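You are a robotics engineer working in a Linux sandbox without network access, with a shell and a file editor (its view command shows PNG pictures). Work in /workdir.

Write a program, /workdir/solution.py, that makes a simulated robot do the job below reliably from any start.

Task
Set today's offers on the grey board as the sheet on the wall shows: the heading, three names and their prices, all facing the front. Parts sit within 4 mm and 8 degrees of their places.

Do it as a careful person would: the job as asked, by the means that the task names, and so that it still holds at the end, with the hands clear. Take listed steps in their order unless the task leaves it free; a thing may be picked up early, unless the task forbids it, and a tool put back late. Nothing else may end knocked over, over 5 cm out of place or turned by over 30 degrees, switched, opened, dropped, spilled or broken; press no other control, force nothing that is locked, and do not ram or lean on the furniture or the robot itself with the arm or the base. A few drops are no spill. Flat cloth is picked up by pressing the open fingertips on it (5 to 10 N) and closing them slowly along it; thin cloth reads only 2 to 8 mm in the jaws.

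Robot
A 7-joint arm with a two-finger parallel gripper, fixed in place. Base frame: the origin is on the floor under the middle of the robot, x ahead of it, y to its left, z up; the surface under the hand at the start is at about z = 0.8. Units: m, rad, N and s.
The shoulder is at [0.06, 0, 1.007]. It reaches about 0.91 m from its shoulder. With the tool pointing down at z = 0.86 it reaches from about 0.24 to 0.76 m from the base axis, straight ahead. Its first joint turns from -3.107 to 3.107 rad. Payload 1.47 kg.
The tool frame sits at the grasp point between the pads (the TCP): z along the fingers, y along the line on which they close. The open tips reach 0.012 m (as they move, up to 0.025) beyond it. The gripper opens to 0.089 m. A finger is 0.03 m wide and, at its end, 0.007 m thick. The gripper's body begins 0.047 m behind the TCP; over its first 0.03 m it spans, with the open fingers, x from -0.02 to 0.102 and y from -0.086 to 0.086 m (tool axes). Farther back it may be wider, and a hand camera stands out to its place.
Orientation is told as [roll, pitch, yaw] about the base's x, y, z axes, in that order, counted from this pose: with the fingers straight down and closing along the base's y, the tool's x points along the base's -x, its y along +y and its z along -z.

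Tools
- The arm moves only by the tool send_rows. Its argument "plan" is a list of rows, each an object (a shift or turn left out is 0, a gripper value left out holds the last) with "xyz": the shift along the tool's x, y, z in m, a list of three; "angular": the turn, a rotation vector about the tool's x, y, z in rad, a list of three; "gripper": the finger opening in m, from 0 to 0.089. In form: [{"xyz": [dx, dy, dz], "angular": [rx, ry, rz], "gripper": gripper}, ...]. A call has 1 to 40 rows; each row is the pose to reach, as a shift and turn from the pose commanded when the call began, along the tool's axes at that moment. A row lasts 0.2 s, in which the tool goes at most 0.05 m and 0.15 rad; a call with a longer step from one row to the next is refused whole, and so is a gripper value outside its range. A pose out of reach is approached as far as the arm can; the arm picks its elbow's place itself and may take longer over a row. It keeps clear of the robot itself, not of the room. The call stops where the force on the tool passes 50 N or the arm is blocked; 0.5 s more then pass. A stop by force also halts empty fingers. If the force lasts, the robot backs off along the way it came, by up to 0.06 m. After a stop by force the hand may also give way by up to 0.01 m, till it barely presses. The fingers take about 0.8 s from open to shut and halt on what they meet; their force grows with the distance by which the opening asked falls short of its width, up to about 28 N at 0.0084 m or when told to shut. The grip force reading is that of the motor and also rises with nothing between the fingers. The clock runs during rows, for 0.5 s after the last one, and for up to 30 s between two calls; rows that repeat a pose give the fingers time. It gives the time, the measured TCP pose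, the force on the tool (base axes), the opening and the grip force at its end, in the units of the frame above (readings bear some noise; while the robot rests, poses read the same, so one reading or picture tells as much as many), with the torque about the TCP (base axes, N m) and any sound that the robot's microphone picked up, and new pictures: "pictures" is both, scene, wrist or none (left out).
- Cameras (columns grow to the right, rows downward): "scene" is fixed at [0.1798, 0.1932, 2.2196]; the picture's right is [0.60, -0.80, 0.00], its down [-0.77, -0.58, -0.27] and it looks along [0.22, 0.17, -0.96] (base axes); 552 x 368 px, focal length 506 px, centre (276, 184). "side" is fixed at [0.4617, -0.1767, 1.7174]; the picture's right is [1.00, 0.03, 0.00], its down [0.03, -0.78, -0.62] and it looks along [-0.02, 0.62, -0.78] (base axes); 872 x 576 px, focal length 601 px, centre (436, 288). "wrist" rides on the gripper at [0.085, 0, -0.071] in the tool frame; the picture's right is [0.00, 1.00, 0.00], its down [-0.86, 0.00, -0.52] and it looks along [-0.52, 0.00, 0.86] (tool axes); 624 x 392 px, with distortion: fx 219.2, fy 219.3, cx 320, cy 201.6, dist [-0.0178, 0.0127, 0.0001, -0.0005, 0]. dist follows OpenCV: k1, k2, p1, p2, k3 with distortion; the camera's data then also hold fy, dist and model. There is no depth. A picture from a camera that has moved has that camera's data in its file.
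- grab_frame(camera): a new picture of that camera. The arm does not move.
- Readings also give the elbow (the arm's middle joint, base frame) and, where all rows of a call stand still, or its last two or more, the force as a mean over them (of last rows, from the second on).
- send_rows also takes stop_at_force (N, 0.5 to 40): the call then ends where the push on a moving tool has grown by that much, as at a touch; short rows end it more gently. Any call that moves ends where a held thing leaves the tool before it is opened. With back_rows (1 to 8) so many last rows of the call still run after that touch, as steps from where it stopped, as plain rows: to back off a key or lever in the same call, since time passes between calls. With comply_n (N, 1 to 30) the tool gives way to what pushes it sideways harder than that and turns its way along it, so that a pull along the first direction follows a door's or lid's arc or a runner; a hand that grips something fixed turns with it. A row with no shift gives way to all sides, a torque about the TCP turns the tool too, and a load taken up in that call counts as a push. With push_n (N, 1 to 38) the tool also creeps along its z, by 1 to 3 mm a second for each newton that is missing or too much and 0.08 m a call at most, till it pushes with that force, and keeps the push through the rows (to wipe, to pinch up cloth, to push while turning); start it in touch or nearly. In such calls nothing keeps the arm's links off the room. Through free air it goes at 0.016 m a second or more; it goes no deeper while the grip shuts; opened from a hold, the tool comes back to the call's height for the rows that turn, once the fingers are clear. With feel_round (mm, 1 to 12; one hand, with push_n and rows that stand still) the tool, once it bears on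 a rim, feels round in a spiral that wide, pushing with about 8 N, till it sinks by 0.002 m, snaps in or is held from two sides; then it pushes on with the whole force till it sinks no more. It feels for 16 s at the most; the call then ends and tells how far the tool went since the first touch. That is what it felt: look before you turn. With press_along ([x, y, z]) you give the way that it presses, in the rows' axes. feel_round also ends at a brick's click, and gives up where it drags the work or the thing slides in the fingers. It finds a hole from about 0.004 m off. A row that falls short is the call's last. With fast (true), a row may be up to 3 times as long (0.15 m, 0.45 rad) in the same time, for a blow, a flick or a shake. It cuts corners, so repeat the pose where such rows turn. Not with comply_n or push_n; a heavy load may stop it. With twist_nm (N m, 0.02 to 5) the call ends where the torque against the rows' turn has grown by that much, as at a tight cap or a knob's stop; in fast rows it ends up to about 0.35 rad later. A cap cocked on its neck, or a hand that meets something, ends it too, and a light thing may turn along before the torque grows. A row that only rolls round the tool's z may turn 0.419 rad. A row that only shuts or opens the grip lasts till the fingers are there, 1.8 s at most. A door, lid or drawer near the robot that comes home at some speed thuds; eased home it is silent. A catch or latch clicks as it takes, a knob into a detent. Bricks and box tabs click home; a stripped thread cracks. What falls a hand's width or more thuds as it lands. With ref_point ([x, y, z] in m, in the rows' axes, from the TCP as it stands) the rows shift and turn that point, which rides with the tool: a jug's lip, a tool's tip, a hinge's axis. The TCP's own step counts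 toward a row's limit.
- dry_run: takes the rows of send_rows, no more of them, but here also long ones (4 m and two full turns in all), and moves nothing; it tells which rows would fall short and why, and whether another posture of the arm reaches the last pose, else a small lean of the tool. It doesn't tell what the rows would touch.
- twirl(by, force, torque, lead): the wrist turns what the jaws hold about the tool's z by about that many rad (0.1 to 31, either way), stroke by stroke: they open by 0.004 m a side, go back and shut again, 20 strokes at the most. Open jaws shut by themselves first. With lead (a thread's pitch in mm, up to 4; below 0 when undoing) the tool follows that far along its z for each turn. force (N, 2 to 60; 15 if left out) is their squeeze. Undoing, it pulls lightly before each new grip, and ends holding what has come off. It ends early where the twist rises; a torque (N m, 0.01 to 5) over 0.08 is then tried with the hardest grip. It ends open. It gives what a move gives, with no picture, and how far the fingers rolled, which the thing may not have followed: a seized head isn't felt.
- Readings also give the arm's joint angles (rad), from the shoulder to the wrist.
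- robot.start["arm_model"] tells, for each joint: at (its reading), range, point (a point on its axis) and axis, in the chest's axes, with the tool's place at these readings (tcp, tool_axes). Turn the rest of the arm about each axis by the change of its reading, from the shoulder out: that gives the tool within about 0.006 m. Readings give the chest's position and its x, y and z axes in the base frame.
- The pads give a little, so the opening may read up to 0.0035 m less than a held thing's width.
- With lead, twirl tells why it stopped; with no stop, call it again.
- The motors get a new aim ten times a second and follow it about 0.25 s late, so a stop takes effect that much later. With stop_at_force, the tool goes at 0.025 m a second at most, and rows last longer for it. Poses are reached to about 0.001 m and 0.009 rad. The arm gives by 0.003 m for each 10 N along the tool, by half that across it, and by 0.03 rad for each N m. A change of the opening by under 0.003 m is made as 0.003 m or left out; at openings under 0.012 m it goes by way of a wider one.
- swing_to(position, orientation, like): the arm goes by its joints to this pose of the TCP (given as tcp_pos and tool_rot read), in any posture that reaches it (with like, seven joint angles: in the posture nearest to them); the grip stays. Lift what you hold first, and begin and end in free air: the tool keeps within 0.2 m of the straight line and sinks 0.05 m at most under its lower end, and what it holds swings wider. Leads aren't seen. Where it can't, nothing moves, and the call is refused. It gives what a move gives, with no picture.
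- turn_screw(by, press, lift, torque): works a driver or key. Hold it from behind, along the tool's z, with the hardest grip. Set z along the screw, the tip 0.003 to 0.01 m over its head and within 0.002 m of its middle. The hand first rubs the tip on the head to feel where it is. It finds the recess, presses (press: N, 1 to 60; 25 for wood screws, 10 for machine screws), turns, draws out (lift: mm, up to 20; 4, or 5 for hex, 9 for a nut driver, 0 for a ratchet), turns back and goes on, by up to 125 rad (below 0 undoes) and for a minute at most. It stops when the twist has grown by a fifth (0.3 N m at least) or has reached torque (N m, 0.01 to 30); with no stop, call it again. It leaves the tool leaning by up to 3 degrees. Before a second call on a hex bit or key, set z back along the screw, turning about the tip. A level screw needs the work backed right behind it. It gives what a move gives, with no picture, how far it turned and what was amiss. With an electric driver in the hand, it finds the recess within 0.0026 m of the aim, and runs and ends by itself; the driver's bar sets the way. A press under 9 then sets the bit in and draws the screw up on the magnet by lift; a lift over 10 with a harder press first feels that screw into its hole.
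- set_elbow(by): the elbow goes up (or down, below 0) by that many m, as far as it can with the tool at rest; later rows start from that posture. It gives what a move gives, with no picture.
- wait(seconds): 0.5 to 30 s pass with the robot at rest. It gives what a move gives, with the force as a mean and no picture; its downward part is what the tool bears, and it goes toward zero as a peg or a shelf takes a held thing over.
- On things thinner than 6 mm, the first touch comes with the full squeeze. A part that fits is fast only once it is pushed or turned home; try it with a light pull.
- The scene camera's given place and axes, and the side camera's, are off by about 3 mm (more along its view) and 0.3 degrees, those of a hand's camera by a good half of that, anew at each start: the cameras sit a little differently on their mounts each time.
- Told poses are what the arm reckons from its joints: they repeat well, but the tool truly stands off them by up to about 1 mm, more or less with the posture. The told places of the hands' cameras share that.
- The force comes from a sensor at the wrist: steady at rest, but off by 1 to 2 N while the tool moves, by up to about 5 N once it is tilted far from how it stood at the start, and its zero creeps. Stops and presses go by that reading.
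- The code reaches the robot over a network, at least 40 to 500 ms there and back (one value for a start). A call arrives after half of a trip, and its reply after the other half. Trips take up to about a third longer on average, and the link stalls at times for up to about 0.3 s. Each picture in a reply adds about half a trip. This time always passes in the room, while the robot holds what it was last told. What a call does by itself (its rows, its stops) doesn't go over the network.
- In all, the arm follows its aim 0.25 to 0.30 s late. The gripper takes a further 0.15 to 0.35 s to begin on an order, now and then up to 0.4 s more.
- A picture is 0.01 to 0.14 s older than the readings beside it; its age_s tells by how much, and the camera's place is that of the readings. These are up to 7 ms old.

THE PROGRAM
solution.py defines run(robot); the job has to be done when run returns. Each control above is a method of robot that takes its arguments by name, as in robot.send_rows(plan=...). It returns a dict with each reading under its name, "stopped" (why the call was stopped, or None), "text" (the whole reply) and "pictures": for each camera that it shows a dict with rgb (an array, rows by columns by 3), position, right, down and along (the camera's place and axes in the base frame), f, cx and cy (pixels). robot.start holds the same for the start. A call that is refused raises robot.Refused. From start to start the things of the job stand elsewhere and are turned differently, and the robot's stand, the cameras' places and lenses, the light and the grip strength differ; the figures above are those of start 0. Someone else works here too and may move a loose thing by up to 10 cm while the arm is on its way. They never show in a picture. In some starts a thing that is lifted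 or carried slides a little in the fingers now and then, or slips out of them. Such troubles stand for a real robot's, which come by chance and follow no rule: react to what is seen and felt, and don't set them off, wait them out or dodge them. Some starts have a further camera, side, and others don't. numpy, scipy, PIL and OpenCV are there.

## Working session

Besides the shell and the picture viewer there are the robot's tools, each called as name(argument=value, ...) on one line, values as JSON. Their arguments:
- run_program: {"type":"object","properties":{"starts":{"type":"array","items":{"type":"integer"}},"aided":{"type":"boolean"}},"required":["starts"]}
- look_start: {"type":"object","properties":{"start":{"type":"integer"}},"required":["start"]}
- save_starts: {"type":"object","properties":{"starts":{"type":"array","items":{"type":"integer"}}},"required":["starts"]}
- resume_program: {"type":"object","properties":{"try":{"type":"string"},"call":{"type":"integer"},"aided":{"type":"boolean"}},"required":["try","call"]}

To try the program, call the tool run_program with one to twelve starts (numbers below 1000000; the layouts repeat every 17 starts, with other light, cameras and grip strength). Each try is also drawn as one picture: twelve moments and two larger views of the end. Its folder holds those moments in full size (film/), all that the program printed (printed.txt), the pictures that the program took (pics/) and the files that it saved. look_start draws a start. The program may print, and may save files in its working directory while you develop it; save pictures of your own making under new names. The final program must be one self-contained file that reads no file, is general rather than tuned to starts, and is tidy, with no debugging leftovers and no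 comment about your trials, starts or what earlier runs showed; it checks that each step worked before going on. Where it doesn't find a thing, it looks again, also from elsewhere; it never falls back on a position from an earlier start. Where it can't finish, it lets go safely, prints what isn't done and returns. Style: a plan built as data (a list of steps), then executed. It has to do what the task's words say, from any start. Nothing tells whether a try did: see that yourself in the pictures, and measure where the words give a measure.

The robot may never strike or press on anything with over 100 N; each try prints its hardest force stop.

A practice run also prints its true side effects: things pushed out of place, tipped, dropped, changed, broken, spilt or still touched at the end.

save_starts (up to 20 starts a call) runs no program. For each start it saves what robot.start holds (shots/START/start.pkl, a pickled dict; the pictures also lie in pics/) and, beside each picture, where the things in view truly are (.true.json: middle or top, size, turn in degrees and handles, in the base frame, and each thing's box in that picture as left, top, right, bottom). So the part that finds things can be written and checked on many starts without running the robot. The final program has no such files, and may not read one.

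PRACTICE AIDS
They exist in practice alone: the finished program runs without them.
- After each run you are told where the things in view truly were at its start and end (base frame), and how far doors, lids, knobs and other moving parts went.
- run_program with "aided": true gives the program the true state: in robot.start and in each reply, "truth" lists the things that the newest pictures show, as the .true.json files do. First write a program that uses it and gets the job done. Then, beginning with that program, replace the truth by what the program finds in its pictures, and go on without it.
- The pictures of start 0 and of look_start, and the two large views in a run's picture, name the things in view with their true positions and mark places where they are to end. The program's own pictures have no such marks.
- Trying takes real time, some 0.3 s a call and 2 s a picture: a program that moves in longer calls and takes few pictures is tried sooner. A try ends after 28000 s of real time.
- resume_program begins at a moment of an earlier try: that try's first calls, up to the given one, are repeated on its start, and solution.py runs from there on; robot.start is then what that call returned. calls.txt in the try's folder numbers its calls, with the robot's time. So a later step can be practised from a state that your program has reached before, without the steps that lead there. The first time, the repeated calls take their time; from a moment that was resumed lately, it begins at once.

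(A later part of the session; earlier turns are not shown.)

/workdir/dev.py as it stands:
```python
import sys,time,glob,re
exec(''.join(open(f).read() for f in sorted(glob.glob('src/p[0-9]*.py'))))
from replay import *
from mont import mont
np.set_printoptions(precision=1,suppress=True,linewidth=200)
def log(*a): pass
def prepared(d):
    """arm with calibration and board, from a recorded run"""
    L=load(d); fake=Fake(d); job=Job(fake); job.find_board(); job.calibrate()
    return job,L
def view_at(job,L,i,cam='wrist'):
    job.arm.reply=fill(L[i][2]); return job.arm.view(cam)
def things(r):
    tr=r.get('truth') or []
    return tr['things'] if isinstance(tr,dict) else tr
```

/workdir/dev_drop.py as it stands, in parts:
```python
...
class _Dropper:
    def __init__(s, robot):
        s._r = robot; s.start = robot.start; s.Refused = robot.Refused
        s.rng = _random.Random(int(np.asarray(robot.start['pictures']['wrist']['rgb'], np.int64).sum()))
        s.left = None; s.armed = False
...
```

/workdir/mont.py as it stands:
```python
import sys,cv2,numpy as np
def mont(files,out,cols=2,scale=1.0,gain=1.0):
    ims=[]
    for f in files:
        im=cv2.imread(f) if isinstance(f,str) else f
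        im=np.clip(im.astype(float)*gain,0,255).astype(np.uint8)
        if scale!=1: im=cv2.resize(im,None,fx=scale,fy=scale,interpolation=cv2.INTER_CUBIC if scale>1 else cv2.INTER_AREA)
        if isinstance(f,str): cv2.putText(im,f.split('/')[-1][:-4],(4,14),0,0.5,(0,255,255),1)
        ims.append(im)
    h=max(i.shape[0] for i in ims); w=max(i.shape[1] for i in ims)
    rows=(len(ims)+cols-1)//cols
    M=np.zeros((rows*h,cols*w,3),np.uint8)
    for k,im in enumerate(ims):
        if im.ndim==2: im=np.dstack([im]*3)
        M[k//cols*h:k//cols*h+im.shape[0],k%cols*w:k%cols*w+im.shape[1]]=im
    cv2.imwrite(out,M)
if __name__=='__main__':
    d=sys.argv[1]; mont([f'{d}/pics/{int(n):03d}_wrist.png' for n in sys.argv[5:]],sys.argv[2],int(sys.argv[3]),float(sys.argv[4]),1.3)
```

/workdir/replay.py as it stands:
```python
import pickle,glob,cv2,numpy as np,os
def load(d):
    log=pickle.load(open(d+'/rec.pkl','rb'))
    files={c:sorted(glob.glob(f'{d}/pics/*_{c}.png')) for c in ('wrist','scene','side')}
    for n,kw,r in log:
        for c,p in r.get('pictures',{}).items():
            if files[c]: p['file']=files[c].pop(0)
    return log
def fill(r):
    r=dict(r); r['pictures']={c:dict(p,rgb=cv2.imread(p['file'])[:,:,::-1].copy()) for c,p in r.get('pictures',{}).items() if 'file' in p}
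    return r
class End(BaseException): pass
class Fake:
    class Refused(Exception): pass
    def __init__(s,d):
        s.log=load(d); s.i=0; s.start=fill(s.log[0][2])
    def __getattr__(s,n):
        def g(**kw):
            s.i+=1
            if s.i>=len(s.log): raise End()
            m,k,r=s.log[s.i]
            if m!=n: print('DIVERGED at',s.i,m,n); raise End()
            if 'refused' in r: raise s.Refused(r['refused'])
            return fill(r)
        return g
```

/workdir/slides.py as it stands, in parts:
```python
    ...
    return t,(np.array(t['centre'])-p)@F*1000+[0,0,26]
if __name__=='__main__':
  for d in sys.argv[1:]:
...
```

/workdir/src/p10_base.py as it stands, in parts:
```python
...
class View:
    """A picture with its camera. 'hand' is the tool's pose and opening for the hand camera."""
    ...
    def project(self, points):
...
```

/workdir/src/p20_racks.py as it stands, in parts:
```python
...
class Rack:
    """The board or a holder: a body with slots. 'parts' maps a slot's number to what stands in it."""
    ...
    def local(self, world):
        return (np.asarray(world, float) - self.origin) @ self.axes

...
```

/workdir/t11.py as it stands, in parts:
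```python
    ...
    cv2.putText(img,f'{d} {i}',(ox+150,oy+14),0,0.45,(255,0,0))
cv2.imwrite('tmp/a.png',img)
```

run_program(starts=[0,1,2,3,4,5,6,8,9,10,13,16], aided=true)

```text
start 0: the program ran to its end; ended at 524 s after 201 calls; force stops 0; side effects: none; picture: runs/010_start0/film.png
truly, at the start (base frame, m): heading plate middle [0.335, 0.647, 0.83], turned -44.0 degrees; noodle name plate middle [0.263, 0.572, 0.83], turned -44.0 degrees; number seven tile middle [0.577, 0.256, 0.83], turned -44.0 degrees; number eight tile middle [0.532, 0.208, 0.83], turned -44.0 degrees; number zero tile middle [0.578, 0.164, 0.83], turned -44.0 degrees; salt name plate middle [0.19, 0.498, 0.83], turned -44.0 degrees; number eight tile middle [0.669, 0.259, 0.83], turned -44.0 degrees; number two tile middle [0.715, 0.215, 0.83], turned -44.0 degrees; number five tile middle [0.624, 0.12, 0.83], turned -44.0 degrees; vinegar name plate middle [0.299, 0.61, 0.83], turned -44.0 degrees; number seven tile middle [0.715, 0.307, 0.83], turned -44.0 degrees; number four tile middle [0.669, 0.351, 0.83], turned -44.0 degrees; number zero tile middle [0.623, 0.304, 0.83], turned -44.0 degrees; polenta name plate middle [0.226, 0.535, 0.83], turned -44.0 degrees; name plate holder middle [0.263, 0.572, 0.809], turned -44.0 degrees; offers board middle [0.468, 0.398, 0.851], turned -45.0 degrees
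truly, at the end (base frame, m): heading plate middle [0.527, 0.456, 0.914], turned -45.0 degrees; noodle name plate middle [0.448, 0.457, 0.888], turned -45.0 degrees; number seven tile middle [0.504, 0.401, 0.888], turned -45.0 degrees; number eight tile middle [0.465, 0.362, 0.862], turned -45.0 degrees; number zero tile middle [0.518, 0.153, 0.804], turned -148.0 degrees; salt name plate middle [0.41, 0.418, 0.862], turned -45.0 degrees; number eight tile middle [0.529, 0.377, 0.888], turned -45.0 degrees; number two tile middle [0.489, 0.338, 0.862], turned -45.0 degrees; number five tile middle [0.592, 0.203, 0.842], turned -46.0 degrees; vinegar name plate middle [0.371, 0.379, 0.836], turned -45.0 degrees; number seven tile middle [0.715, 0.306, 0.83], turned -44.0 degrees; number four tile middle [0.669, 0.351, 0.83], turned -44.0 degrees; number zero tile middle [0.475, 0.275, 0.836], turned -45.0 degrees; offers board middle [0.468, 0.398, 0.851], turned -45.0 degrees; number three tile middle [0.623, 0.211, 0.83], turned -44.0 degrees; polenta name plate middle [0.229, 0.537, 0.83], turned -44.0 degrees
real s 651 cpu 20

start 1: the program ran to its end; ended at 433 s after 170 calls; force stops 0; side effects: none; picture: runs/010_start1/film.png
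truly, at the start (base frame, m): heading plate middle [0.353, 0.651, 0.83], turned -40.0 degrees; noodle name plate middle [0.285, 0.572, 0.83], turned -40.0 degrees; number seven tile middle [0.595, 0.225, 0.83], turned -42.0 degrees; number eight tile middle [0.551, 0.176, 0.83], turned -42.0 degrees; number zero tile middle [0.598, 0.133, 0.83], turned -42.0 degrees; salt name plate middle [0.218, 0.493, 0.83], turned -40.0 degrees; number eight tile middle [0.687, 0.231, 0.83], turned -42.0 degrees; number two tile middle [0.734, 0.188, 0.83], turned -42.0 degrees; number five tile middle [0.646, 0.09, 0.83], turned -42.0 degrees; vinegar name plate middle [0.319, 0.612, 0.83], turned -40.0 degrees; number seven tile middle [0.731, 0.28, 0.83], turned -42.0 degrees; number four tile middle [0.684, 0.323, 0.83], turned -42.0 degrees; number zero tile middle [0.64, 0.274, 0.83], turned -42.0 degrees; offers board middle [0.504, 0.433, 0.851], turned -45.0 degrees; number three tile middle [0.643, 0.182, 0.83], turned -42.0 degrees; number tile holder middle [0.665, 0.206, 0.809], turned -42.0 degrees
truly, at the end (base frame, m): heading plate middle [0.562, 0.492, 0.914], turned -45.0 degrees; noodle name plate middle [0.484, 0.493, 0.888], turned -45.0 degrees; number seven tile middle [0.461, 0.359, 0.836], turned -45.0 degrees; number eight tile middle [0.5, 0.398, 0.862], turned -45.0 degrees; number zero tile middle [0.511, 0.31, 0.836], turned -45.0 degrees; salt name plate middle [0.445, 0.454, 0.862], turned -45.0 degrees; number eight tile middle [0.564, 0.412, 0.888], turned -45.0 degrees; number two tile middle [0.713, 0.229, 0.833], turned 159.0 degrees; number five tile middle [0.549, 0.349, 0.862], turned -45.0 degrees; vinegar name plate middle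 [0.406, 0.415, 0.836], turned -45.0 degrees; number seven tile middle [0.539, 0.437, 0.888], turned -45.0 degrees; number four tile middle [0.499, 0.347, 0.833], turned -45.0 degrees; number zero tile middle [0.588, 0.388, 0.888], turned -45.0 degrees; offers board middle [0.504, 0.433, 0.851], turned -45.0 degrees; polenta name plate middle [0.253, 0.533, 0.83], turned -40.0 degrees; number three tile middle [0.642, 0.181, 0.83], turned -42.0 degrees
real s 586 cpu 16

start 2: the program ran to its end; ended at 515 s after 140 calls; force stops 0; side effects: none; picture: runs/010_start2/film.png
truly, at the start (base frame, m): heading plate middle [0.392, 0.591, 0.83], turned -54.0 degrees; noodle name plate middle [0.308, 0.53, 0.83], turned -54.0 degrees; number seven tile middle [0.574, 0.162, 0.83], turned -47.0 degrees; number eight tile middle [0.526, 0.117, 0.83], turned -47.0 degrees; number zero tile middle [0.569, 0.07, 0.83], turned -47.0 degrees; salt name plate middle [0.224, 0.468, 0.83], turned -54.0 degrees; number eight tile middle [0.665, 0.161, 0.83], turned -47.0 degrees; number two tile middle [0.709, 0.115, 0.83], turned -47.0 degrees; number five tile middle [0.613, 0.024, 0.83], turned -47.0 degrees; vinegar name plate middle [0.35, 0.56, 0.83], turned -54.0 degrees; number seven tile middle [0.713, 0.206, 0.83], turned -47.0 degrees; number four tile middle [0.669, 0.253, 0.83], turned -47.0 degrees; number zero tile middle [0.622, 0.208, 0.83], turned -47.0 degrees; polenta name plate middle [0.266, 0.499, 0.83], turned -54.0 degrees; name plate holder middle [0.308, 0.53, 0.809], turned -54.0 degrees; offers board middle [0.504, 0.362, 0.851], turned -45.0 degrees
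truly, at the end (base frame, m): heading plate middle [0.562, 0.421, 0.914], turned -45.0 degrees; noodle name plate middle [0.483, 0.421, 0.888], turned -45.0 degrees; number seven tile middle [0.588, 0.208, 0.822], turned 34.0 degrees; number eight tile middle [0.564, 0.341, 0.888], turned -45.0 degrees; number zero tile middle [0.569, 0.07, 0.83], turned -47.0 degrees; salt name plate middle [0.445, 0.383, 0.862], turned -45.0 degrees; number eight tile middle [0.669, 0.157, 0.834], turned -47.0 degrees; number two tile middle [0.545, 0.282, 0.862], turned -45.0 degrees; number five tile middle [0.642, 0.189, 0.842], turned 132.0 degrees; vinegar name plate middle [0.311, 0.493, 0.822], turned -64.0 degrees; number seven tile middle [0.713, 0.206, 0.83], turned -47.0 degrees; number four tile middle [0.669, 0.253, 0.83], turned -47.0 degrees; number zero tile middle [0.589, 0.316, 0.888], turned -45.0 degrees; offers board middle [0.504, 0.362, 0.851], turned -45.0 degrees; number three tile middle [0.617, 0.116, 0.83], turned -47.0 degrees; polenta name plate middle [0.266, 0.499, 0.83], turned -54.0 degrees
real s 740 cpu 15

start 3: the program ran to its end; ended at 485 s after 153 calls; force stops 0; side effects: none; picture: runs/010_start3/film.png
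truly, at the start (base frame, m): heading plate middle [0.347, 0.524, 0.83], turned -46.0 degrees; noodle name plate middle [0.272, 0.452, 0.83], turned -46.0 degrees; number seven tile middle [0.591, 0.09, 0.83], turned -49.0 degrees; number eight tile middle [0.541, 0.047, 0.83], turned -49.0 degrees; number zero tile middle [0.583, -0.002, 0.83], turned -49.0 degrees; salt name plate middle [0.197, 0.38, 0.83], turned -46.0 degrees; number eight tile middle [0.683, 0.084, 0.83], turned -49.0 degrees; number two tile middle [0.725, 0.036, 0.83], turned -49.0 degrees; number five tile middle [0.625, -0.05, 0.83], turned -49.0 degrees; vinegar name plate middle [0.309, 0.488, 0.83], turned -46.0 degrees; number seven tile middle [0.733, 0.127, 0.83], turned -49.0 degrees; number four tile middle [0.692, 0.176, 0.83], turned -49.0 degrees; number zero tile middle [0.641, 0.133, 0.83], turned -49.0 degrees; offers board middle [0.468, 0.256, 0.851], turned -45.0 degrees
truly, at the end (base frame, m): heading plate middle [0.527, 0.315, 0.914], turned -45.0 degrees; noodle name plate middle [0.449, 0.315, 0.888], turned -45.0 degrees; number seven tile middle [0.591, 0.089, 0.83], turned -49.0 degrees; number eight tile middle [0.465, 0.221, 0.862], turned -45.0 degrees; number zero tile middle [0.586, 0.002, 0.822], turned -148.0 degrees; salt name plate middle [0.409, 0.277, 0.862], turned -45.0 degrees; number eight tile middle [0.529, 0.235, 0.888], turned -45.0 degrees; number two tile middle [0.703, 0.041, 0.842], turned -48.0 degrees; number five tile middle [0.516, 0.17, 0.866], turned -45.0 degrees; vinegar name plate middle [0.37, 0.238, 0.836], turned -45.0 degrees; number seven tile middle [0.597, 0.178, 0.815], turned -69.0 degrees; number four tile middle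 [0.451, 0.158, 0.836], turned -45.0 degrees; number zero tile middle [0.475, 0.134, 0.836], turned -45.0 degrees; offers board middle [0.468, 0.256, 0.851], turned -45.0 degrees; number three tile middle [0.633, 0.041, 0.83], turned -49.0 degrees; polenta name plate middle [0.234, 0.416, 0.83], turned -46.0 degrees
real s 618 cpu 15

start 4: the program ran to its end; ended at 579 s after 183 calls; force stops 0; side effects: none; picture: runs/010_start4/film.png
truly, at the start (base frame, m): heading plate middle [0.454, 0.54, 0.83], turned -42.0 degrees; noodle name plate middle [0.385, 0.463, 0.83], turned -42.0 degrees; number seven tile middle [0.672, 0.121, 0.83], turned -55.0 degrees; number eight tile middle [0.617, 0.084, 0.83], turned -55.0 degrees; number zero tile middle [0.653, 0.031, 0.83], turned -55.0 degrees; salt name plate middle [0.315, 0.385, 0.83], turned -42.0 degrees; number eight tile middle [0.762, 0.106, 0.83], turned -55.0 degrees; number two tile middle [0.799, 0.053, 0.83], turned -55.0 degrees; number five tile middle [0.69, -0.022, 0.83], turned -55.0 degrees; vinegar name plate middle [0.419, 0.502, 0.83], turned -42.0 degrees; number seven tile middle [0.817, 0.143, 0.83], turned -55.0 degrees; number four tile middle [0.78, 0.196, 0.83], turned -55.0 degrees; number zero tile middle [0.726, 0.159, 0.83], turned -55.0 degrees
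truly, at the end (base frame, m): heading plate middle [0.634, 0.349, 0.92], turned -45.0 degrees; noodle name plate middle [0.554, 0.351, 0.888], turned -45.0 degrees; number seven tile middle [0.61, 0.295, 0.888], turned -45.0 degrees; number eight tile middle [0.571, 0.257, 0.862], turned -45.0 degrees; number zero tile middle [0.582, 0.17, 0.856], turned -46.0 degrees; salt name plate middle [0.431, 0.398, 0.842], turned -45.0 degrees; number eight tile middle [0.712, 0.185, 0.824], turned -49.0 degrees; number two tile middle [0.596, 0.232, 0.862], turned -45.0 degrees; number five tile middle [0.636, 0.156, 0.804], turned 141.0 degrees; vinegar name plate middle [0.477, 0.273, 0.836], turned -45.0 degrees; number seven tile middle [0.753, 0.103, 0.822], turned 15.0 degrees; number four tile middle [0.585, 0.182, 0.828], turned -137.0 degrees; number zero tile middle [0.659, 0.246, 0.888], turned -45.0 degrees; offers board middle [0.575, 0.292, 0.851], turned -45.0 degrees; number three tile middle [0.64, 0.001, 0.83], turned -56.0 degrees; polenta name plate middle [0.35, 0.424, 0.83], turned -42.0 degrees
real s 782 cpu 16

start 5: the program ran to its end; ended at 414 s after 159 calls; force stops 0; side effects: none; picture: runs/010_start5/film.png
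truly, at the start (base frame, m): heading plate middle [0.365, 0.553, 0.83], turned -46.0 degrees; noodle name plate middle [0.29, 0.481, 0.83], turned -46.0 degrees; number seven tile middle [0.581, 0.111, 0.83], turned -47.0 degrees; number eight tile middle [0.533, 0.066, 0.83], turned -47.0 degrees; number zero tile middle [0.577, 0.019, 0.83], turned -47.0 degrees; salt name plate middle [0.216, 0.408, 0.83], turned -46.0 degrees; number eight tile middle [0.673, 0.109, 0.83], turned -47.0 degrees; number two tile middle [0.717, 0.062, 0.83], turned -47.0 degrees; number five tile middle [0.621, -0.028, 0.83], turned -47.0 degrees; vinegar name plate middle [0.328, 0.517, 0.83], turned -46.0 degrees; number seven tile middle [0.722, 0.154, 0.83], turned -47.0 degrees; number four tile middle [0.678, 0.201, 0.83], turned -47.0 degrees; number zero tile middle [0.63, 0.156, 0.83], turned -47.0 degrees; offers board middle [0.468, 0.256, 0.851], turned -45.0 degrees; polenta name plate middle [0.253, 0.444, 0.83], turned -46.0 degrees; name plate holder middle [0.29, 0.481, 0.809], turned -46.0 degrees
truly, at the end (base frame, m): heading plate middle [0.526, 0.315, 0.914], turned -45.0 degrees; noodle name plate middle [0.449, 0.316, 0.888], turned -45.0 degrees; number seven tile middle [0.503, 0.261, 0.888], turned -45.0 degrees; number eight tile middle [0.528, 0.235, 0.888], turned -45.0 degrees; number zero tile middle [0.553, 0.211, 0.888], turned -45.0 degrees; salt name plate middle [0.409, 0.277, 0.862], turned -45.0 degrees; number eight tile middle [0.582, 0.167, 0.819], turned -154.0 degrees; number two tile middle [0.49, 0.196, 0.862], turned -45.0 degrees; number five tile middle [0.596, 0.034, 0.842], turned -46.0 degrees; vinegar name plate middle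 [0.37, 0.237, 0.836], turned -45.0 degrees; number seven tile middle [0.426, 0.183, 0.836], turned -45.0 degrees; number four tile middle [0.45, 0.158, 0.836], turned -45.0 degrees; number zero tile middle [0.475, 0.133, 0.836], turned -45.0 degrees; offers board middle [0.468, 0.256, 0.851], turned -45.0 degrees; number three tile middle [0.625, 0.064, 0.83], turned -47.0 degrees; number tile holder middle [0.649, 0.086, 0.809], turned -47.0 degrees
real s 572 cpu 16

start 6: the program ran to its end; ended at 389 s after 146 calls; force stops 0; side effects: none; picture: runs/010_start6/film.png
truly, at the start (base frame, m): heading plate middle [0.317, 0.529, 0.83], turned -46.0 degrees; noodle name plate middle [0.242, 0.457, 0.83], turned -46.0 degrees; number seven tile middle [0.537, 0.105, 0.83], turned -49.0 degrees; number eight tile middle [0.487, 0.062, 0.83], turned -49.0 degrees; number zero tile middle [0.529, 0.013, 0.83], turned -49.0 degrees; salt name plate middle [0.166, 0.386, 0.83], turned -46.0 degrees; number eight tile middle [0.629, 0.1, 0.83], turned -49.0 degrees; number two tile middle [0.671, 0.052, 0.83], turned -49.0 degrees; number five tile middle [0.571, -0.035, 0.83], turned -49.0 degrees; vinegar name plate middle [0.279, 0.493, 0.83], turned -46.0 degrees; number seven tile middle [0.679, 0.143, 0.83], turned -49.0 degrees; number four tile middle [0.637, 0.192, 0.83], turned -49.0 degrees; number zero tile middle [0.587, 0.148, 0.83], turned -49.0 degrees; number three tile middle [0.579, 0.057, 0.83], turned -49.0 degrees; offers board middle [0.433, 0.292, 0.851], turned -45.0 degrees; number one tile middle [0.621, 0.009, 0.83], turned -49.0 degrees
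truly, at the end (base frame, m): heading plate middle [0.449, 0.469, 0.815], turned -24.0 degrees; noodle name plate middle [0.412, 0.351, 0.888], turned -45.0 degrees; number seven tile middle [0.391, 0.218, 0.836], turned -45.0 degrees; number eight tile middle [0.493, 0.271, 0.888], turned -45.0 degrees; number zero tile middle [0.44, 0.169, 0.836], turned -45.0 degrees; salt name plate middle [0.374, 0.312, 0.862], turned -45.0 degrees; number eight tile middle [0.429, 0.257, 0.862], turned -45.0 degrees; number two tile middle [0.454, 0.232, 0.862], turned -45.0 degrees; number five tile middle [0.479, 0.207, 0.862], turned -45.0 degrees; vinegar name plate middle [0.335, 0.274, 0.836], turned -45.0 degrees; number seven tile middle [0.466, 0.296, 0.895], turned -45.0 degrees; number four tile middle [0.415, 0.193, 0.836], turned -45.0 degrees; number zero tile middle [0.518, 0.246, 0.888], turned -45.0 degrees; offers board middle [0.433, 0.292, 0.851], turned -45.0 degrees; polenta name plate middle [0.204, 0.422, 0.83], turned -46.0 degrees; number three tile middle [0.579, 0.057, 0.83], turned -49.0 degrees
real s 538 cpu 15

start 8: the program ran to its end; ended at 526 s after 175 calls; force stops 0; side effects: none; picture: runs/010_start8/film.png
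truly, at the start (base frame, m): heading plate middle [0.358, 0.633, 0.83], turned -55.0 degrees; noodle name plate middle [0.274, 0.573, 0.83], turned -55.0 degrees; number seven tile middle [0.577, 0.22, 0.83], turned -38.0 degrees; number eight tile middle [0.536, 0.168, 0.83], turned -38.0 degrees; number zero tile middle [0.587, 0.129, 0.83], turned -38.0 degrees; salt name plate middle [0.189, 0.512, 0.83], turned -55.0 degrees; number eight tile middle [0.668, 0.233, 0.83], turned -38.0 degrees; number two tile middle [0.718, 0.194, 0.83], turned -38.0 degrees; number five tile middle [0.637, 0.09, 0.83], turned -38.0 degrees; vinegar name plate middle [0.316, 0.603, 0.83], turned -55.0 degrees; number seven tile middle [0.708, 0.285, 0.83], turned -38.0 degrees; number four tile middle [0.658, 0.325, 0.83], turned -38.0 degrees; number zero tile middle [0.617, 0.272, 0.83], turned -38.0 degrees; polenta name plate middle [0.231, 0.543, 0.83], turned -55.0 degrees; name plate holder middle [0.274, 0.573, 0.809], turned -55.0 degrees; offers board middle [0.468, 0.398, 0.851], turned -45.0 degrees
truly, at the end (base frame, m): heading plate middle [0.527, 0.456, 0.914], turned -45.0 degrees; noodle name plate middle [0.448, 0.457, 0.888], turned -45.0 degrees; number seven tile middle [0.503, 0.402, 0.888], turned -45.0 degrees; number eight tile middle [0.571, 0.356, 0.88], turned -140.0 degrees; number zero tile middle [0.595, 0.256, 0.842], turned -39.0 degrees; salt name plate middle [0.235, 0.511, 0.842], turned -52.0 degrees; number eight tile middle [0.465, 0.363, 0.862], turned -45.0 degrees; number two tile middle [0.466, 0.299, 0.828], turned 37.0 degrees; number five tile middle [0.514, 0.314, 0.862], turned -45.0 degrees; vinegar name plate middle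 [0.37, 0.379, 0.836], turned -45.0 degrees; number seven tile middle [0.425, 0.324, 0.836], turned -45.0 degrees; number four tile middle [0.453, 0.298, 0.856], turned -45.0 degrees; number zero tile middle [0.608, 0.263, 0.83], turned -38.0 degrees; offers board middle [0.468, 0.398, 0.851], turned -45.0 degrees; number three tile middle [0.615, 0.17, 0.83], turned -38.0 degrees; polenta name plate middle [0.228, 0.539, 0.83], turned -55.0 degrees
real s 761 cpu 16

start 9: the program ran to its end; ended at 616 s after 184 calls; force stops 0; side effects: none; picture: runs/010_start9/film.png
truly, at the start (base frame, m): heading plate middle [0.449, 0.574, 0.83], turned -49.0 degrees; noodle name plate middle [0.37, 0.506, 0.83], turned -49.0 degrees; number seven tile middle [0.66, 0.163, 0.83], turned -46.0 degrees; number eight tile middle [0.613, 0.117, 0.83], turned -46.0 degrees; number zero tile middle [0.657, 0.071, 0.83], turned -46.0 degrees; salt name plate middle [0.291, 0.439, 0.83], turned -49.0 degrees; number eight tile middle [0.752, 0.163, 0.83], turned -46.0 degrees; number two tile middle [0.797, 0.117, 0.83], turned -46.0 degrees; number five tile middle [0.702, 0.025, 0.83], turned -46.0 degrees; vinegar name plate middle [0.409, 0.54, 0.83], turned -49.0 degrees; number seven tile middle [0.8, 0.209, 0.83], turned -46.0 degrees; number four tile middle [0.755, 0.255, 0.83], turned -46.0 degrees; number zero tile middle [0.708, 0.209, 0.83], turned -46.0 degrees; polenta name plate middle [0.33, 0.472, 0.83], turned -49.0 degrees; name plate holder middle [0.37, 0.506, 0.809], turned -49.0 degrees
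truly, at the end (base frame, m): heading plate middle [0.449, 0.573, 0.83], turned -49.0 degrees; noodle name plate middle [0.554, 0.422, 0.888], turned -45.0 degrees; number seven tile middle [0.652, 0.182, 0.822], turned -46.0 degrees; number eight tile middle [0.634, 0.342, 0.888], turned -45.0 degrees; number zero tile middle [0.581, 0.239, 0.836], turned -45.0 degrees; salt name plate middle [0.516, 0.383, 0.862], turned -45.0 degrees; number eight tile middle [0.717, 0.252, 0.833], turned 133.0 degrees; number two tile middle [0.595, 0.303, 0.862], turned -45.0 degrees; number five tile middle [0.742, 0.133, 0.833], turned -97.0 degrees; vinegar name plate middle [0.407, 0.414, 0.846], turned -45.0 degrees; number seven tile middle [0.56, 0.289, 0.828], turned 49.0 degrees; number four tile middle [0.755, 0.255, 0.83], turned -46.0 degrees; number zero tile middle [0.673, 0.327, 0.88], turned -47.0 degrees; offers board middle [0.575, 0.362, 0.851], turned -45.0 degrees; polenta name plate middle [0.33, 0.472, 0.83], turned -49.0 degrees; number three tile middle [0.704, 0.117, 0.83], turned -46.0 degrees
real s 708 cpu 18

start 10: the program ran to its end; ended at 476 s after 176 calls; force stops 0; side effects: none; picture: runs/010_start10/film.png
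truly, at the start (base frame, m): heading plate middle [0.419, 0.621, 0.83], turned -42.0 degrees; noodle name plate middle [0.35, 0.544, 0.83], turned -42.0 degrees; number seven tile middle [0.612, 0.211, 0.83], turned -46.0 degrees; number eight tile middle [0.565, 0.165, 0.83], turned -46.0 degrees; number zero tile middle [0.609, 0.119, 0.83], turned -46.0 degrees; salt name plate middle [0.28, 0.466, 0.83], turned -42.0 degrees; number eight tile middle [0.704, 0.211, 0.83], turned -46.0 degrees; number two tile middle [0.749, 0.166, 0.83], turned -46.0 degrees; number five tile middle [0.654, 0.074, 0.83], turned -46.0 degrees; vinegar name plate middle [0.384, 0.583, 0.83], turned -42.0 degrees; number seven tile middle [0.751, 0.257, 0.83], turned -46.0 degrees; number four tile middle [0.707, 0.303, 0.83], turned -46.0 degrees; number zero tile middle [0.659, 0.257, 0.83], turned -46.0 degrees; number three tile middle [0.657, 0.165, 0.83], turned -46.0 degrees
truly, at the end (base frame, m): heading plate middle [0.563, 0.421, 0.914], turned -45.0 degrees; noodle name plate middle [0.483, 0.422, 0.888], turned -45.0 degrees; number seven tile middle [0.462, 0.288, 0.836], turned -45.0 degrees; number eight tile middle [0.693, 0.144, 0.833], turned -22.0 degrees; number zero tile middle [0.588, 0.317, 0.888], turned -45.0 degrees; salt name plate middle [0.445, 0.383, 0.862], turned -45.0 degrees; number eight tile middle [0.563, 0.342, 0.888], turned -45.0 degrees; number two tile middle [0.525, 0.303, 0.862], turned -45.0 degrees; number five tile middle [0.549, 0.278, 0.862], turned -45.0 degrees; vinegar name plate middle [0.406, 0.344, 0.836], turned -45.0 degrees; number seven tile middle [0.539, 0.366, 0.888], turned -45.0 degrees; number four tile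 middle [0.486, 0.264, 0.836], turned -45.0 degrees; number zero tile middle [0.51, 0.239, 0.836], turned -45.0 degrees; offers board middle [0.504, 0.362, 0.851], turned -45.0 degrees; polenta name plate middle [0.316, 0.507, 0.83], turned -41.0 degrees; number three tile middle [0.657, 0.166, 0.83], turned -46.0 degrees
real s 653 cpu 16

start 13: the program ran to its end; ended at 358 s after 144 calls; force stops 0; side effects: none; picture: runs/010_start13/film.png
truly, at the start (base frame, m): heading plate middle [0.359, 0.595, 0.83], turned -36.0 degrees; noodle name plate middle [0.297, 0.511, 0.83], turned -36.0 degrees; number seven tile middle [0.555, 0.167, 0.83], turned -45.0 degrees; number eight tile middle [0.508, 0.121, 0.83], turned -45.0 degrees; number zero tile middle [0.553, 0.075, 0.83], turned -45.0 degrees; salt name plate middle [0.235, 0.427, 0.83], turned -36.0 degrees; number eight tile middle [0.647, 0.168, 0.83], turned -45.0 degrees; number two tile middle [0.692, 0.123, 0.83], turned -45.0 degrees; number five tile middle [0.598, 0.03, 0.83], turned -45.0 degrees; vinegar name plate middle [0.328, 0.553, 0.83], turned -36.0 degrees; number seven tile middle [0.694, 0.215, 0.83], turned -45.0 degrees; number four tile middle [0.649, 0.26, 0.83], turned -45.0 degrees; number zero tile middle [0.602, 0.214, 0.83], turned -45.0 degrees; offers board middle [0.468, 0.327, 0.851], turned -45.0 degrees; number three tile middle [0.6, 0.122, 0.83], turned -45.0 degrees; polenta name plate middle [0.266, 0.469, 0.83], turned -36.0 degrees
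truly, at the end (base frame, m): heading plate middle [0.527, 0.385, 0.914], turned -45.0 degrees; noodle name plate middle [0.449, 0.386, 0.888], turned -45.0 degrees; number seven tile middle [0.551, 0.171, 0.83], turned -45.0 degrees; number eight tile middle [0.465, 0.292, 0.862], turned -45.0 degrees; number zero tile middle [0.475, 0.204, 0.836], turned -45.0 degrees; salt name plate middle [0.409, 0.348, 0.862], turned -45.0 degrees; number eight tile middle [0.529, 0.306, 0.888], turned -45.0 degrees; number two tile middle [0.49, 0.267, 0.862], turned -45.0 degrees; number five tile middle [0.514, 0.243, 0.862], turned -45.0 degrees; vinegar name plate middle [0.371, 0.308, 0.836], turned -45.0 degrees; number seven tile middle [0.504, 0.331, 0.888], turned -45.0 degrees; number four tile middle [0.451, 0.229, 0.836], turned -45.0 degrees; number zero tile middle [0.553, 0.282, 0.888], turned -45.0 degrees; offers board middle [0.468, 0.327, 0.851], turned -45.0 degrees; number three tile middle [0.6, 0.122, 0.83], turned -45.0 degrees; polenta name plate middle [0.266, 0.469, 0.83], turned -36.0 degrees
real s 467 cpu 15

start 16: the program ran to its end; ended at 526 s after 163 calls; force stops 0; side effects: offer tile10 on the floor; picture: runs/010_start16/film.png
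truly, at the start (base frame, m): heading plate middle [0.389, 0.499, 0.83], turned -35.0 degrees; noodle name plate middle [0.329, 0.413, 0.83], turned -35.0 degrees; number seven tile middle [0.631, 0.067, 0.83], turned -39.0 degrees; number eight tile middle [0.589, 0.015, 0.83], turned -39.0 degrees; number zero tile middle [0.639, -0.025, 0.83], turned -39.0 degrees; salt name plate middle [0.27, 0.328, 0.83], turned -35.0 degrees; number eight tile middle [0.722, 0.078, 0.83], turned -39.0 degrees; number two tile middle [0.772, 0.039, 0.83], turned -39.0 degrees; number five tile middle [0.689, -0.065, 0.83], turned -39.0 degrees; vinegar name plate middle [0.359, 0.456, 0.83], turned -35.0 degrees; number seven tile middle [0.763, 0.13, 0.83], turned -39.0 degrees; number four tile middle [0.713, 0.17, 0.83], turned -39.0 degrees; number zero tile middle [0.672, 0.118, 0.83], turned -39.0 degrees; polenta name plate middle [0.3, 0.371, 0.83], turned -35.0 degrees; name plate holder middle [0.329, 0.413, 0.809], turned -35.0 degrees
truly, at the end (base frame, m): heading plate middle [0.562, 0.28, 0.914], turned -45.0 degrees; noodle name plate middle [0.484, 0.28, 0.888], turned -45.0 degrees; number seven tile middle [0.629, 0.066, 0.83], turned -39.0 degrees; number eight tile middle [0.5, 0.186, 0.862], turned -45.0 degrees; number zero tile middle [0.511, 0.097, 0.836], turned -45.0 degrees; salt name plate middle [0.445, 0.241, 0.862], turned -45.0 degrees; number eight tile middle [0.594, 0.109, 0.804], turned -36.0 degrees; number two tile middle [0.525, 0.162, 0.862], turned -45.0 degrees; number five tile middle [0.637, 0.16, 0.811], turned 142.0 degrees; vinegar name plate middle [0.406, 0.202, 0.836], turned -45.0 degrees; number seven tile middle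 [0.45, -0.158, 0.004], turned -60.0 degrees; number four tile middle [0.486, 0.122, 0.836], turned -45.0 degrees; number zero tile middle [0.682, 0.111, 0.833], turned 48.0 degrees; offers board middle [0.504, 0.221, 0.851], turned -45.0 degrees; polenta name plate middle [0.3, 0.37, 0.83], turned -35.0 degrees; number three tile middle [0.68, 0.027, 0.83], turned -38.0 degrees
truly, parts that move: left stock cupboard door turns from 0 (shut) to 108 (open) degrees: 0 at the start, 0 to 0 on the way, 0 at the end
real s 641 cpu 15
```

```bash
cd /workdir && cat > dropset.py <<'E'
from dev import *
import ast
def drop_cases(d):
    """(slot, spot, rec indices of the looks, truth of the fallen part)"""
    L=load(d); lines=open(d+'/log.txt').read().split('\n'); out=[]
    known=[]
    for n,l in enumerate(lines):
        m=re.match(r'\[(\d+)\] LOOKS (\d+) (.*)',l)
        if not m: continue
        i0=int(m[1]); i1=int(re.match(r'\[(\d+)\]',[x for x in lines[n:] if 'LOOKED' in x][0])[1])
        idx=[i for i in range(i0+1,i1+1) if 'wrist' in L[i][2].get('pictures',{})]
        before={tuple(t['centre']) for j in range(i0) for t in things(L[j][2])}
        new={}
        for i in idx:
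            for t in things(L[i][2]):
                if t['size'][1]<0.05 and not any(np.abs(np.subtract(t['centre'],b)).max()<0.0025 for b in before): new[t['name']]=t
        out.append((int(m[2]),np.array(ast.literal_eval(m[3])),i0,idx,list(new.values())))
    return L,out
if __name__=='__main__':
  for d in sys.argv[1:]:
    L,cs=drop_cases(d)
    tb=[t for n,k,r in L for t in things(r) if t['name']=='offers board'][0]
    TB=Rack([],[],np.array(tb['centre'][:2]+[0.8]),np.radians(-45))
    for slot,spot,i0,idx,ts in cs:
        print(d[14:],'slot',slot,'at',np.round(TB.local(L[i0][2]['tcp_pos'])*1000).astype(int),idx[0],' | '.join(f"{t['name'].split()[-2][:4]} {np.round(TB.local(t['centre'])*1000).astype(int)} y{t['yaw']+45:.0f} t{t['tilt']}" for t in ts[:2]))
E
python3 dropset.py runs/010_start*
```

```text
0 slot 6 at [223 -59 177] 87 
0 slot 9 at [166 -27 151] 117 
1 slot 8 at [199 -33 152] 109 
1 slot 11 at [ 57 -84 127] 140 
10 slot 7 at [168 -56 154] 105 
13 slot 10 at [174 -52 121] 117 
16 slot 4 at [199 -20 120] 59 seve [194 -20  34] y6 t16
16 slot 5 at [ 93  28 178] 71 
16 slot 6 at [165  28 178] 83 
16 slot 9 at [ 92 -29 152] 120 
16 slot 10 at [130 -83 126] 132 seve [ 230 -306 -796] y-15 t90
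2 slot 3 at [-206  -82  120] 50 
2 slot 4 at [178 -33 179] 62 seve [168 -49  22] y79 t90
2 slot 8 at [ 57 -26 153] 97 
3 slot 4 at [129  28 178] 62 
3 slot 6 at [224 -48 178] 83 
3 slot 8 at [233  -6 152] 104 
3 slot 10 at [164 -82 127] 127 
4 slot 0 at [  0  83 172] 24 
4 slot 2 at [-93 -28 121] 44 
4 slot 5 at [129  26 177] 82 
4 slot 9 at [ 91 -29 151] 121 
4 slot 10 at [275 -30 118] 132 
4 slot 11 at [ 57 -84 124] 141 
5 slot 7 at [165 -27 152] 94 
5 slot 9 at [201 -44 152] 115 
6 slot 0 at [-38  82 174] 23 
6 slot 4 at [ 23  28 177] 63 
8 slot 2 at [-206  -26  122] 47 
8 slot 5 at [ 56  27 178] 77 eigh [103  43  80] y-95 t90
8 slot 6 at [165  28 177] 89 
8 slot 8 at [ 57 -28 153] 110 
9 slot 0 at [-240   59  118] 21 
9 slot 3 at [-59 -83 120] 50 
9 slot 4 at [155   7 178] 62 
9 slot 6 at [ 91  28 177] 83 
9 slot 7 at [157 -28 150] 100 eigh [178 -65  33] y-94 t90
9 slot 9 at [195 -69 151] 120 five [ 280 -132   33] y84 t90
9 slot 10 at [ 20 -82 118] 132 
```

```bash
cd /workdir && sed -i 's/for j in range(i0) for t in things/for j in range(i0-2) for t in things/' dropset.py && python3 dropset.py runs/010_start*
```

```text
0 slot 6 at [223 -59 177] 87 zero [ 209 -138    4] y-103 t90
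0 slot 9 at [166 -27 151] 117 five [227 -50  42] y0 t0
1 slot 8 at [199 -33 152] 109 two [292 -36  33] y-45 t90
1 slot 11 at [ 57 -84 127] 140 four [ 57 -64  33] y0 t72
10 slot 7 at [168 -56 154] 105 eigh [289 -73  33] y41 t90
13 slot 10 at [174 -52 121] 117 seve [169 -52  30] y-1 t63
16 slot 4 at [199 -20 120] 59 seve [194 -20  34] y6 t16
16 slot 5 at [ 93  28 178] 71 eigh [143 -16   4] y10 t90
16 slot 6 at [165  28 178] 83 zero [204  49  33] y91 t90
16 slot 9 at [ 92 -29 152] 120 five [136  50  12] y187 t90
16 slot 10 at [130 -83 126] 132 seve [ 230 -306 -796] y-15 t90
2 slot 3 at [-206  -82  120] 50 name [-229  -44   22] y-19 t90
2 slot 4 at [178 -33 179] 62 seve [168 -49  22] y79 t90
2 slot 8 at [ 57 -26 153] 97 two [ 86 -27  62] y0 t63
3 slot 4 at [129  28 178] 62 seve [146  36  15] y-24 t90
3 slot 6 at [224 -48 178] 83 zero [264 -95  22] y-103 t90 | five [ 331 -106   32] y-4 t12
3 slot 8 at [233  -6 152] 104 two [318  14  42] y-3 t0
3 slot 10 at [164 -82 127] 127 
4 slot 0 at [  0  83 172] 24 head [  1  82 120] y0 t4
4 slot 2 at [-93 -28 121] 44 name [-177  -27   42] y0 t0
4 slot 5 at [129  26 177] 82 eigh [173  21  24] y-4 t0
4 slot 9 at [ 91 -29 151] 121 five [139 -53   4] y186 t90
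4 slot 10 at [275 -30 118] 132 seve [260  -8  22] y60 t90
4 slot 11 at [ 57 -84 124] 141 four [ 89 -81  39] y92 t90
5 slot 7 at [165 -27 152] 94 eigh [144  18  19] y-109 t55
5 slot 9 at [201 -44 152] 115 five [247 -66  42] y-1 t0
6 slot 0 at [-38  82 174] 23 head [-105   80  126] y2 t0
6 slot 4 at [ 23  28 177] 63 seve [21 25 96] y-1 t20
8 slot 2 at [-206  -26  122] 47 name [-245  -85   42] y-7 t18
8 slot 5 at [ 56  27 178] 77 eigh [103  43  80] y-95 t90
8 slot 6 at [165  28 177] 89 zero [190   5  42] y6 t0
8 slot 8 at [ 57 -28 153] 110 two [ 69 -89  28] y78 t90
9 slot 0 at [-240   59  118] 21 
9 slot 3 at [-59 -83 120] 50 name [-156  -82   46] y0 t4
9 slot 4 at [155   7 178] 62 seve [182 -73  22] y-1 t90
9 slot 6 at [ 91  28 177] 83 zero [94 45 80] y-2 t90
9 slot 7 at [157 -28 150] 100 eigh [178 -65  33] y-94 t90 | nine [330 -39  30] y-1 t0
9 slot 9 at [195 -69 151] 120 five [ 280 -132   33] y84 t90
9 slot 10 at [ 20 -82 118] 132 seve [ 41 -62  28] y94 t90
```

```bash
cd /workdir && cat > showdrop.py <<'E'
from dropset import *
ims=[]
for a in sys.argv[1:]:
    s,slot=map(int,a.split('/'))
    d=f'runs/010_start{s}'; L,cs=drop_cases(d)
    c=[c for c in cs if c[0]==slot][0]
    for i in c[3]:
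        r=fill(L[i][2]); v=View(r['pictures']['wrist'])
        p=v.project(np.array(c[4][0]['centre'] if c[4] else c[1])).astype(int)
        im=np.pad(r['pictures']['wrist']['rgb'][...,::-1],((300,300),(300,300),(0,0)))[p[1]+300-60:p[1]+360,p[0]+300-80:p[0]+380]
        im=cv2.resize(im,None,fx=2.4,fy=2.4,interpolation=cv2.INTER_CUBIC); cv2.putText(im,a,(4,14),0,0.5,(0,255,255),1); ims.append(im)
mont(ims,'tmp/a.png',4)
E
python3 showdrop.py 16/5 3/4 5/7 0/6
```

```text
(no output)
```

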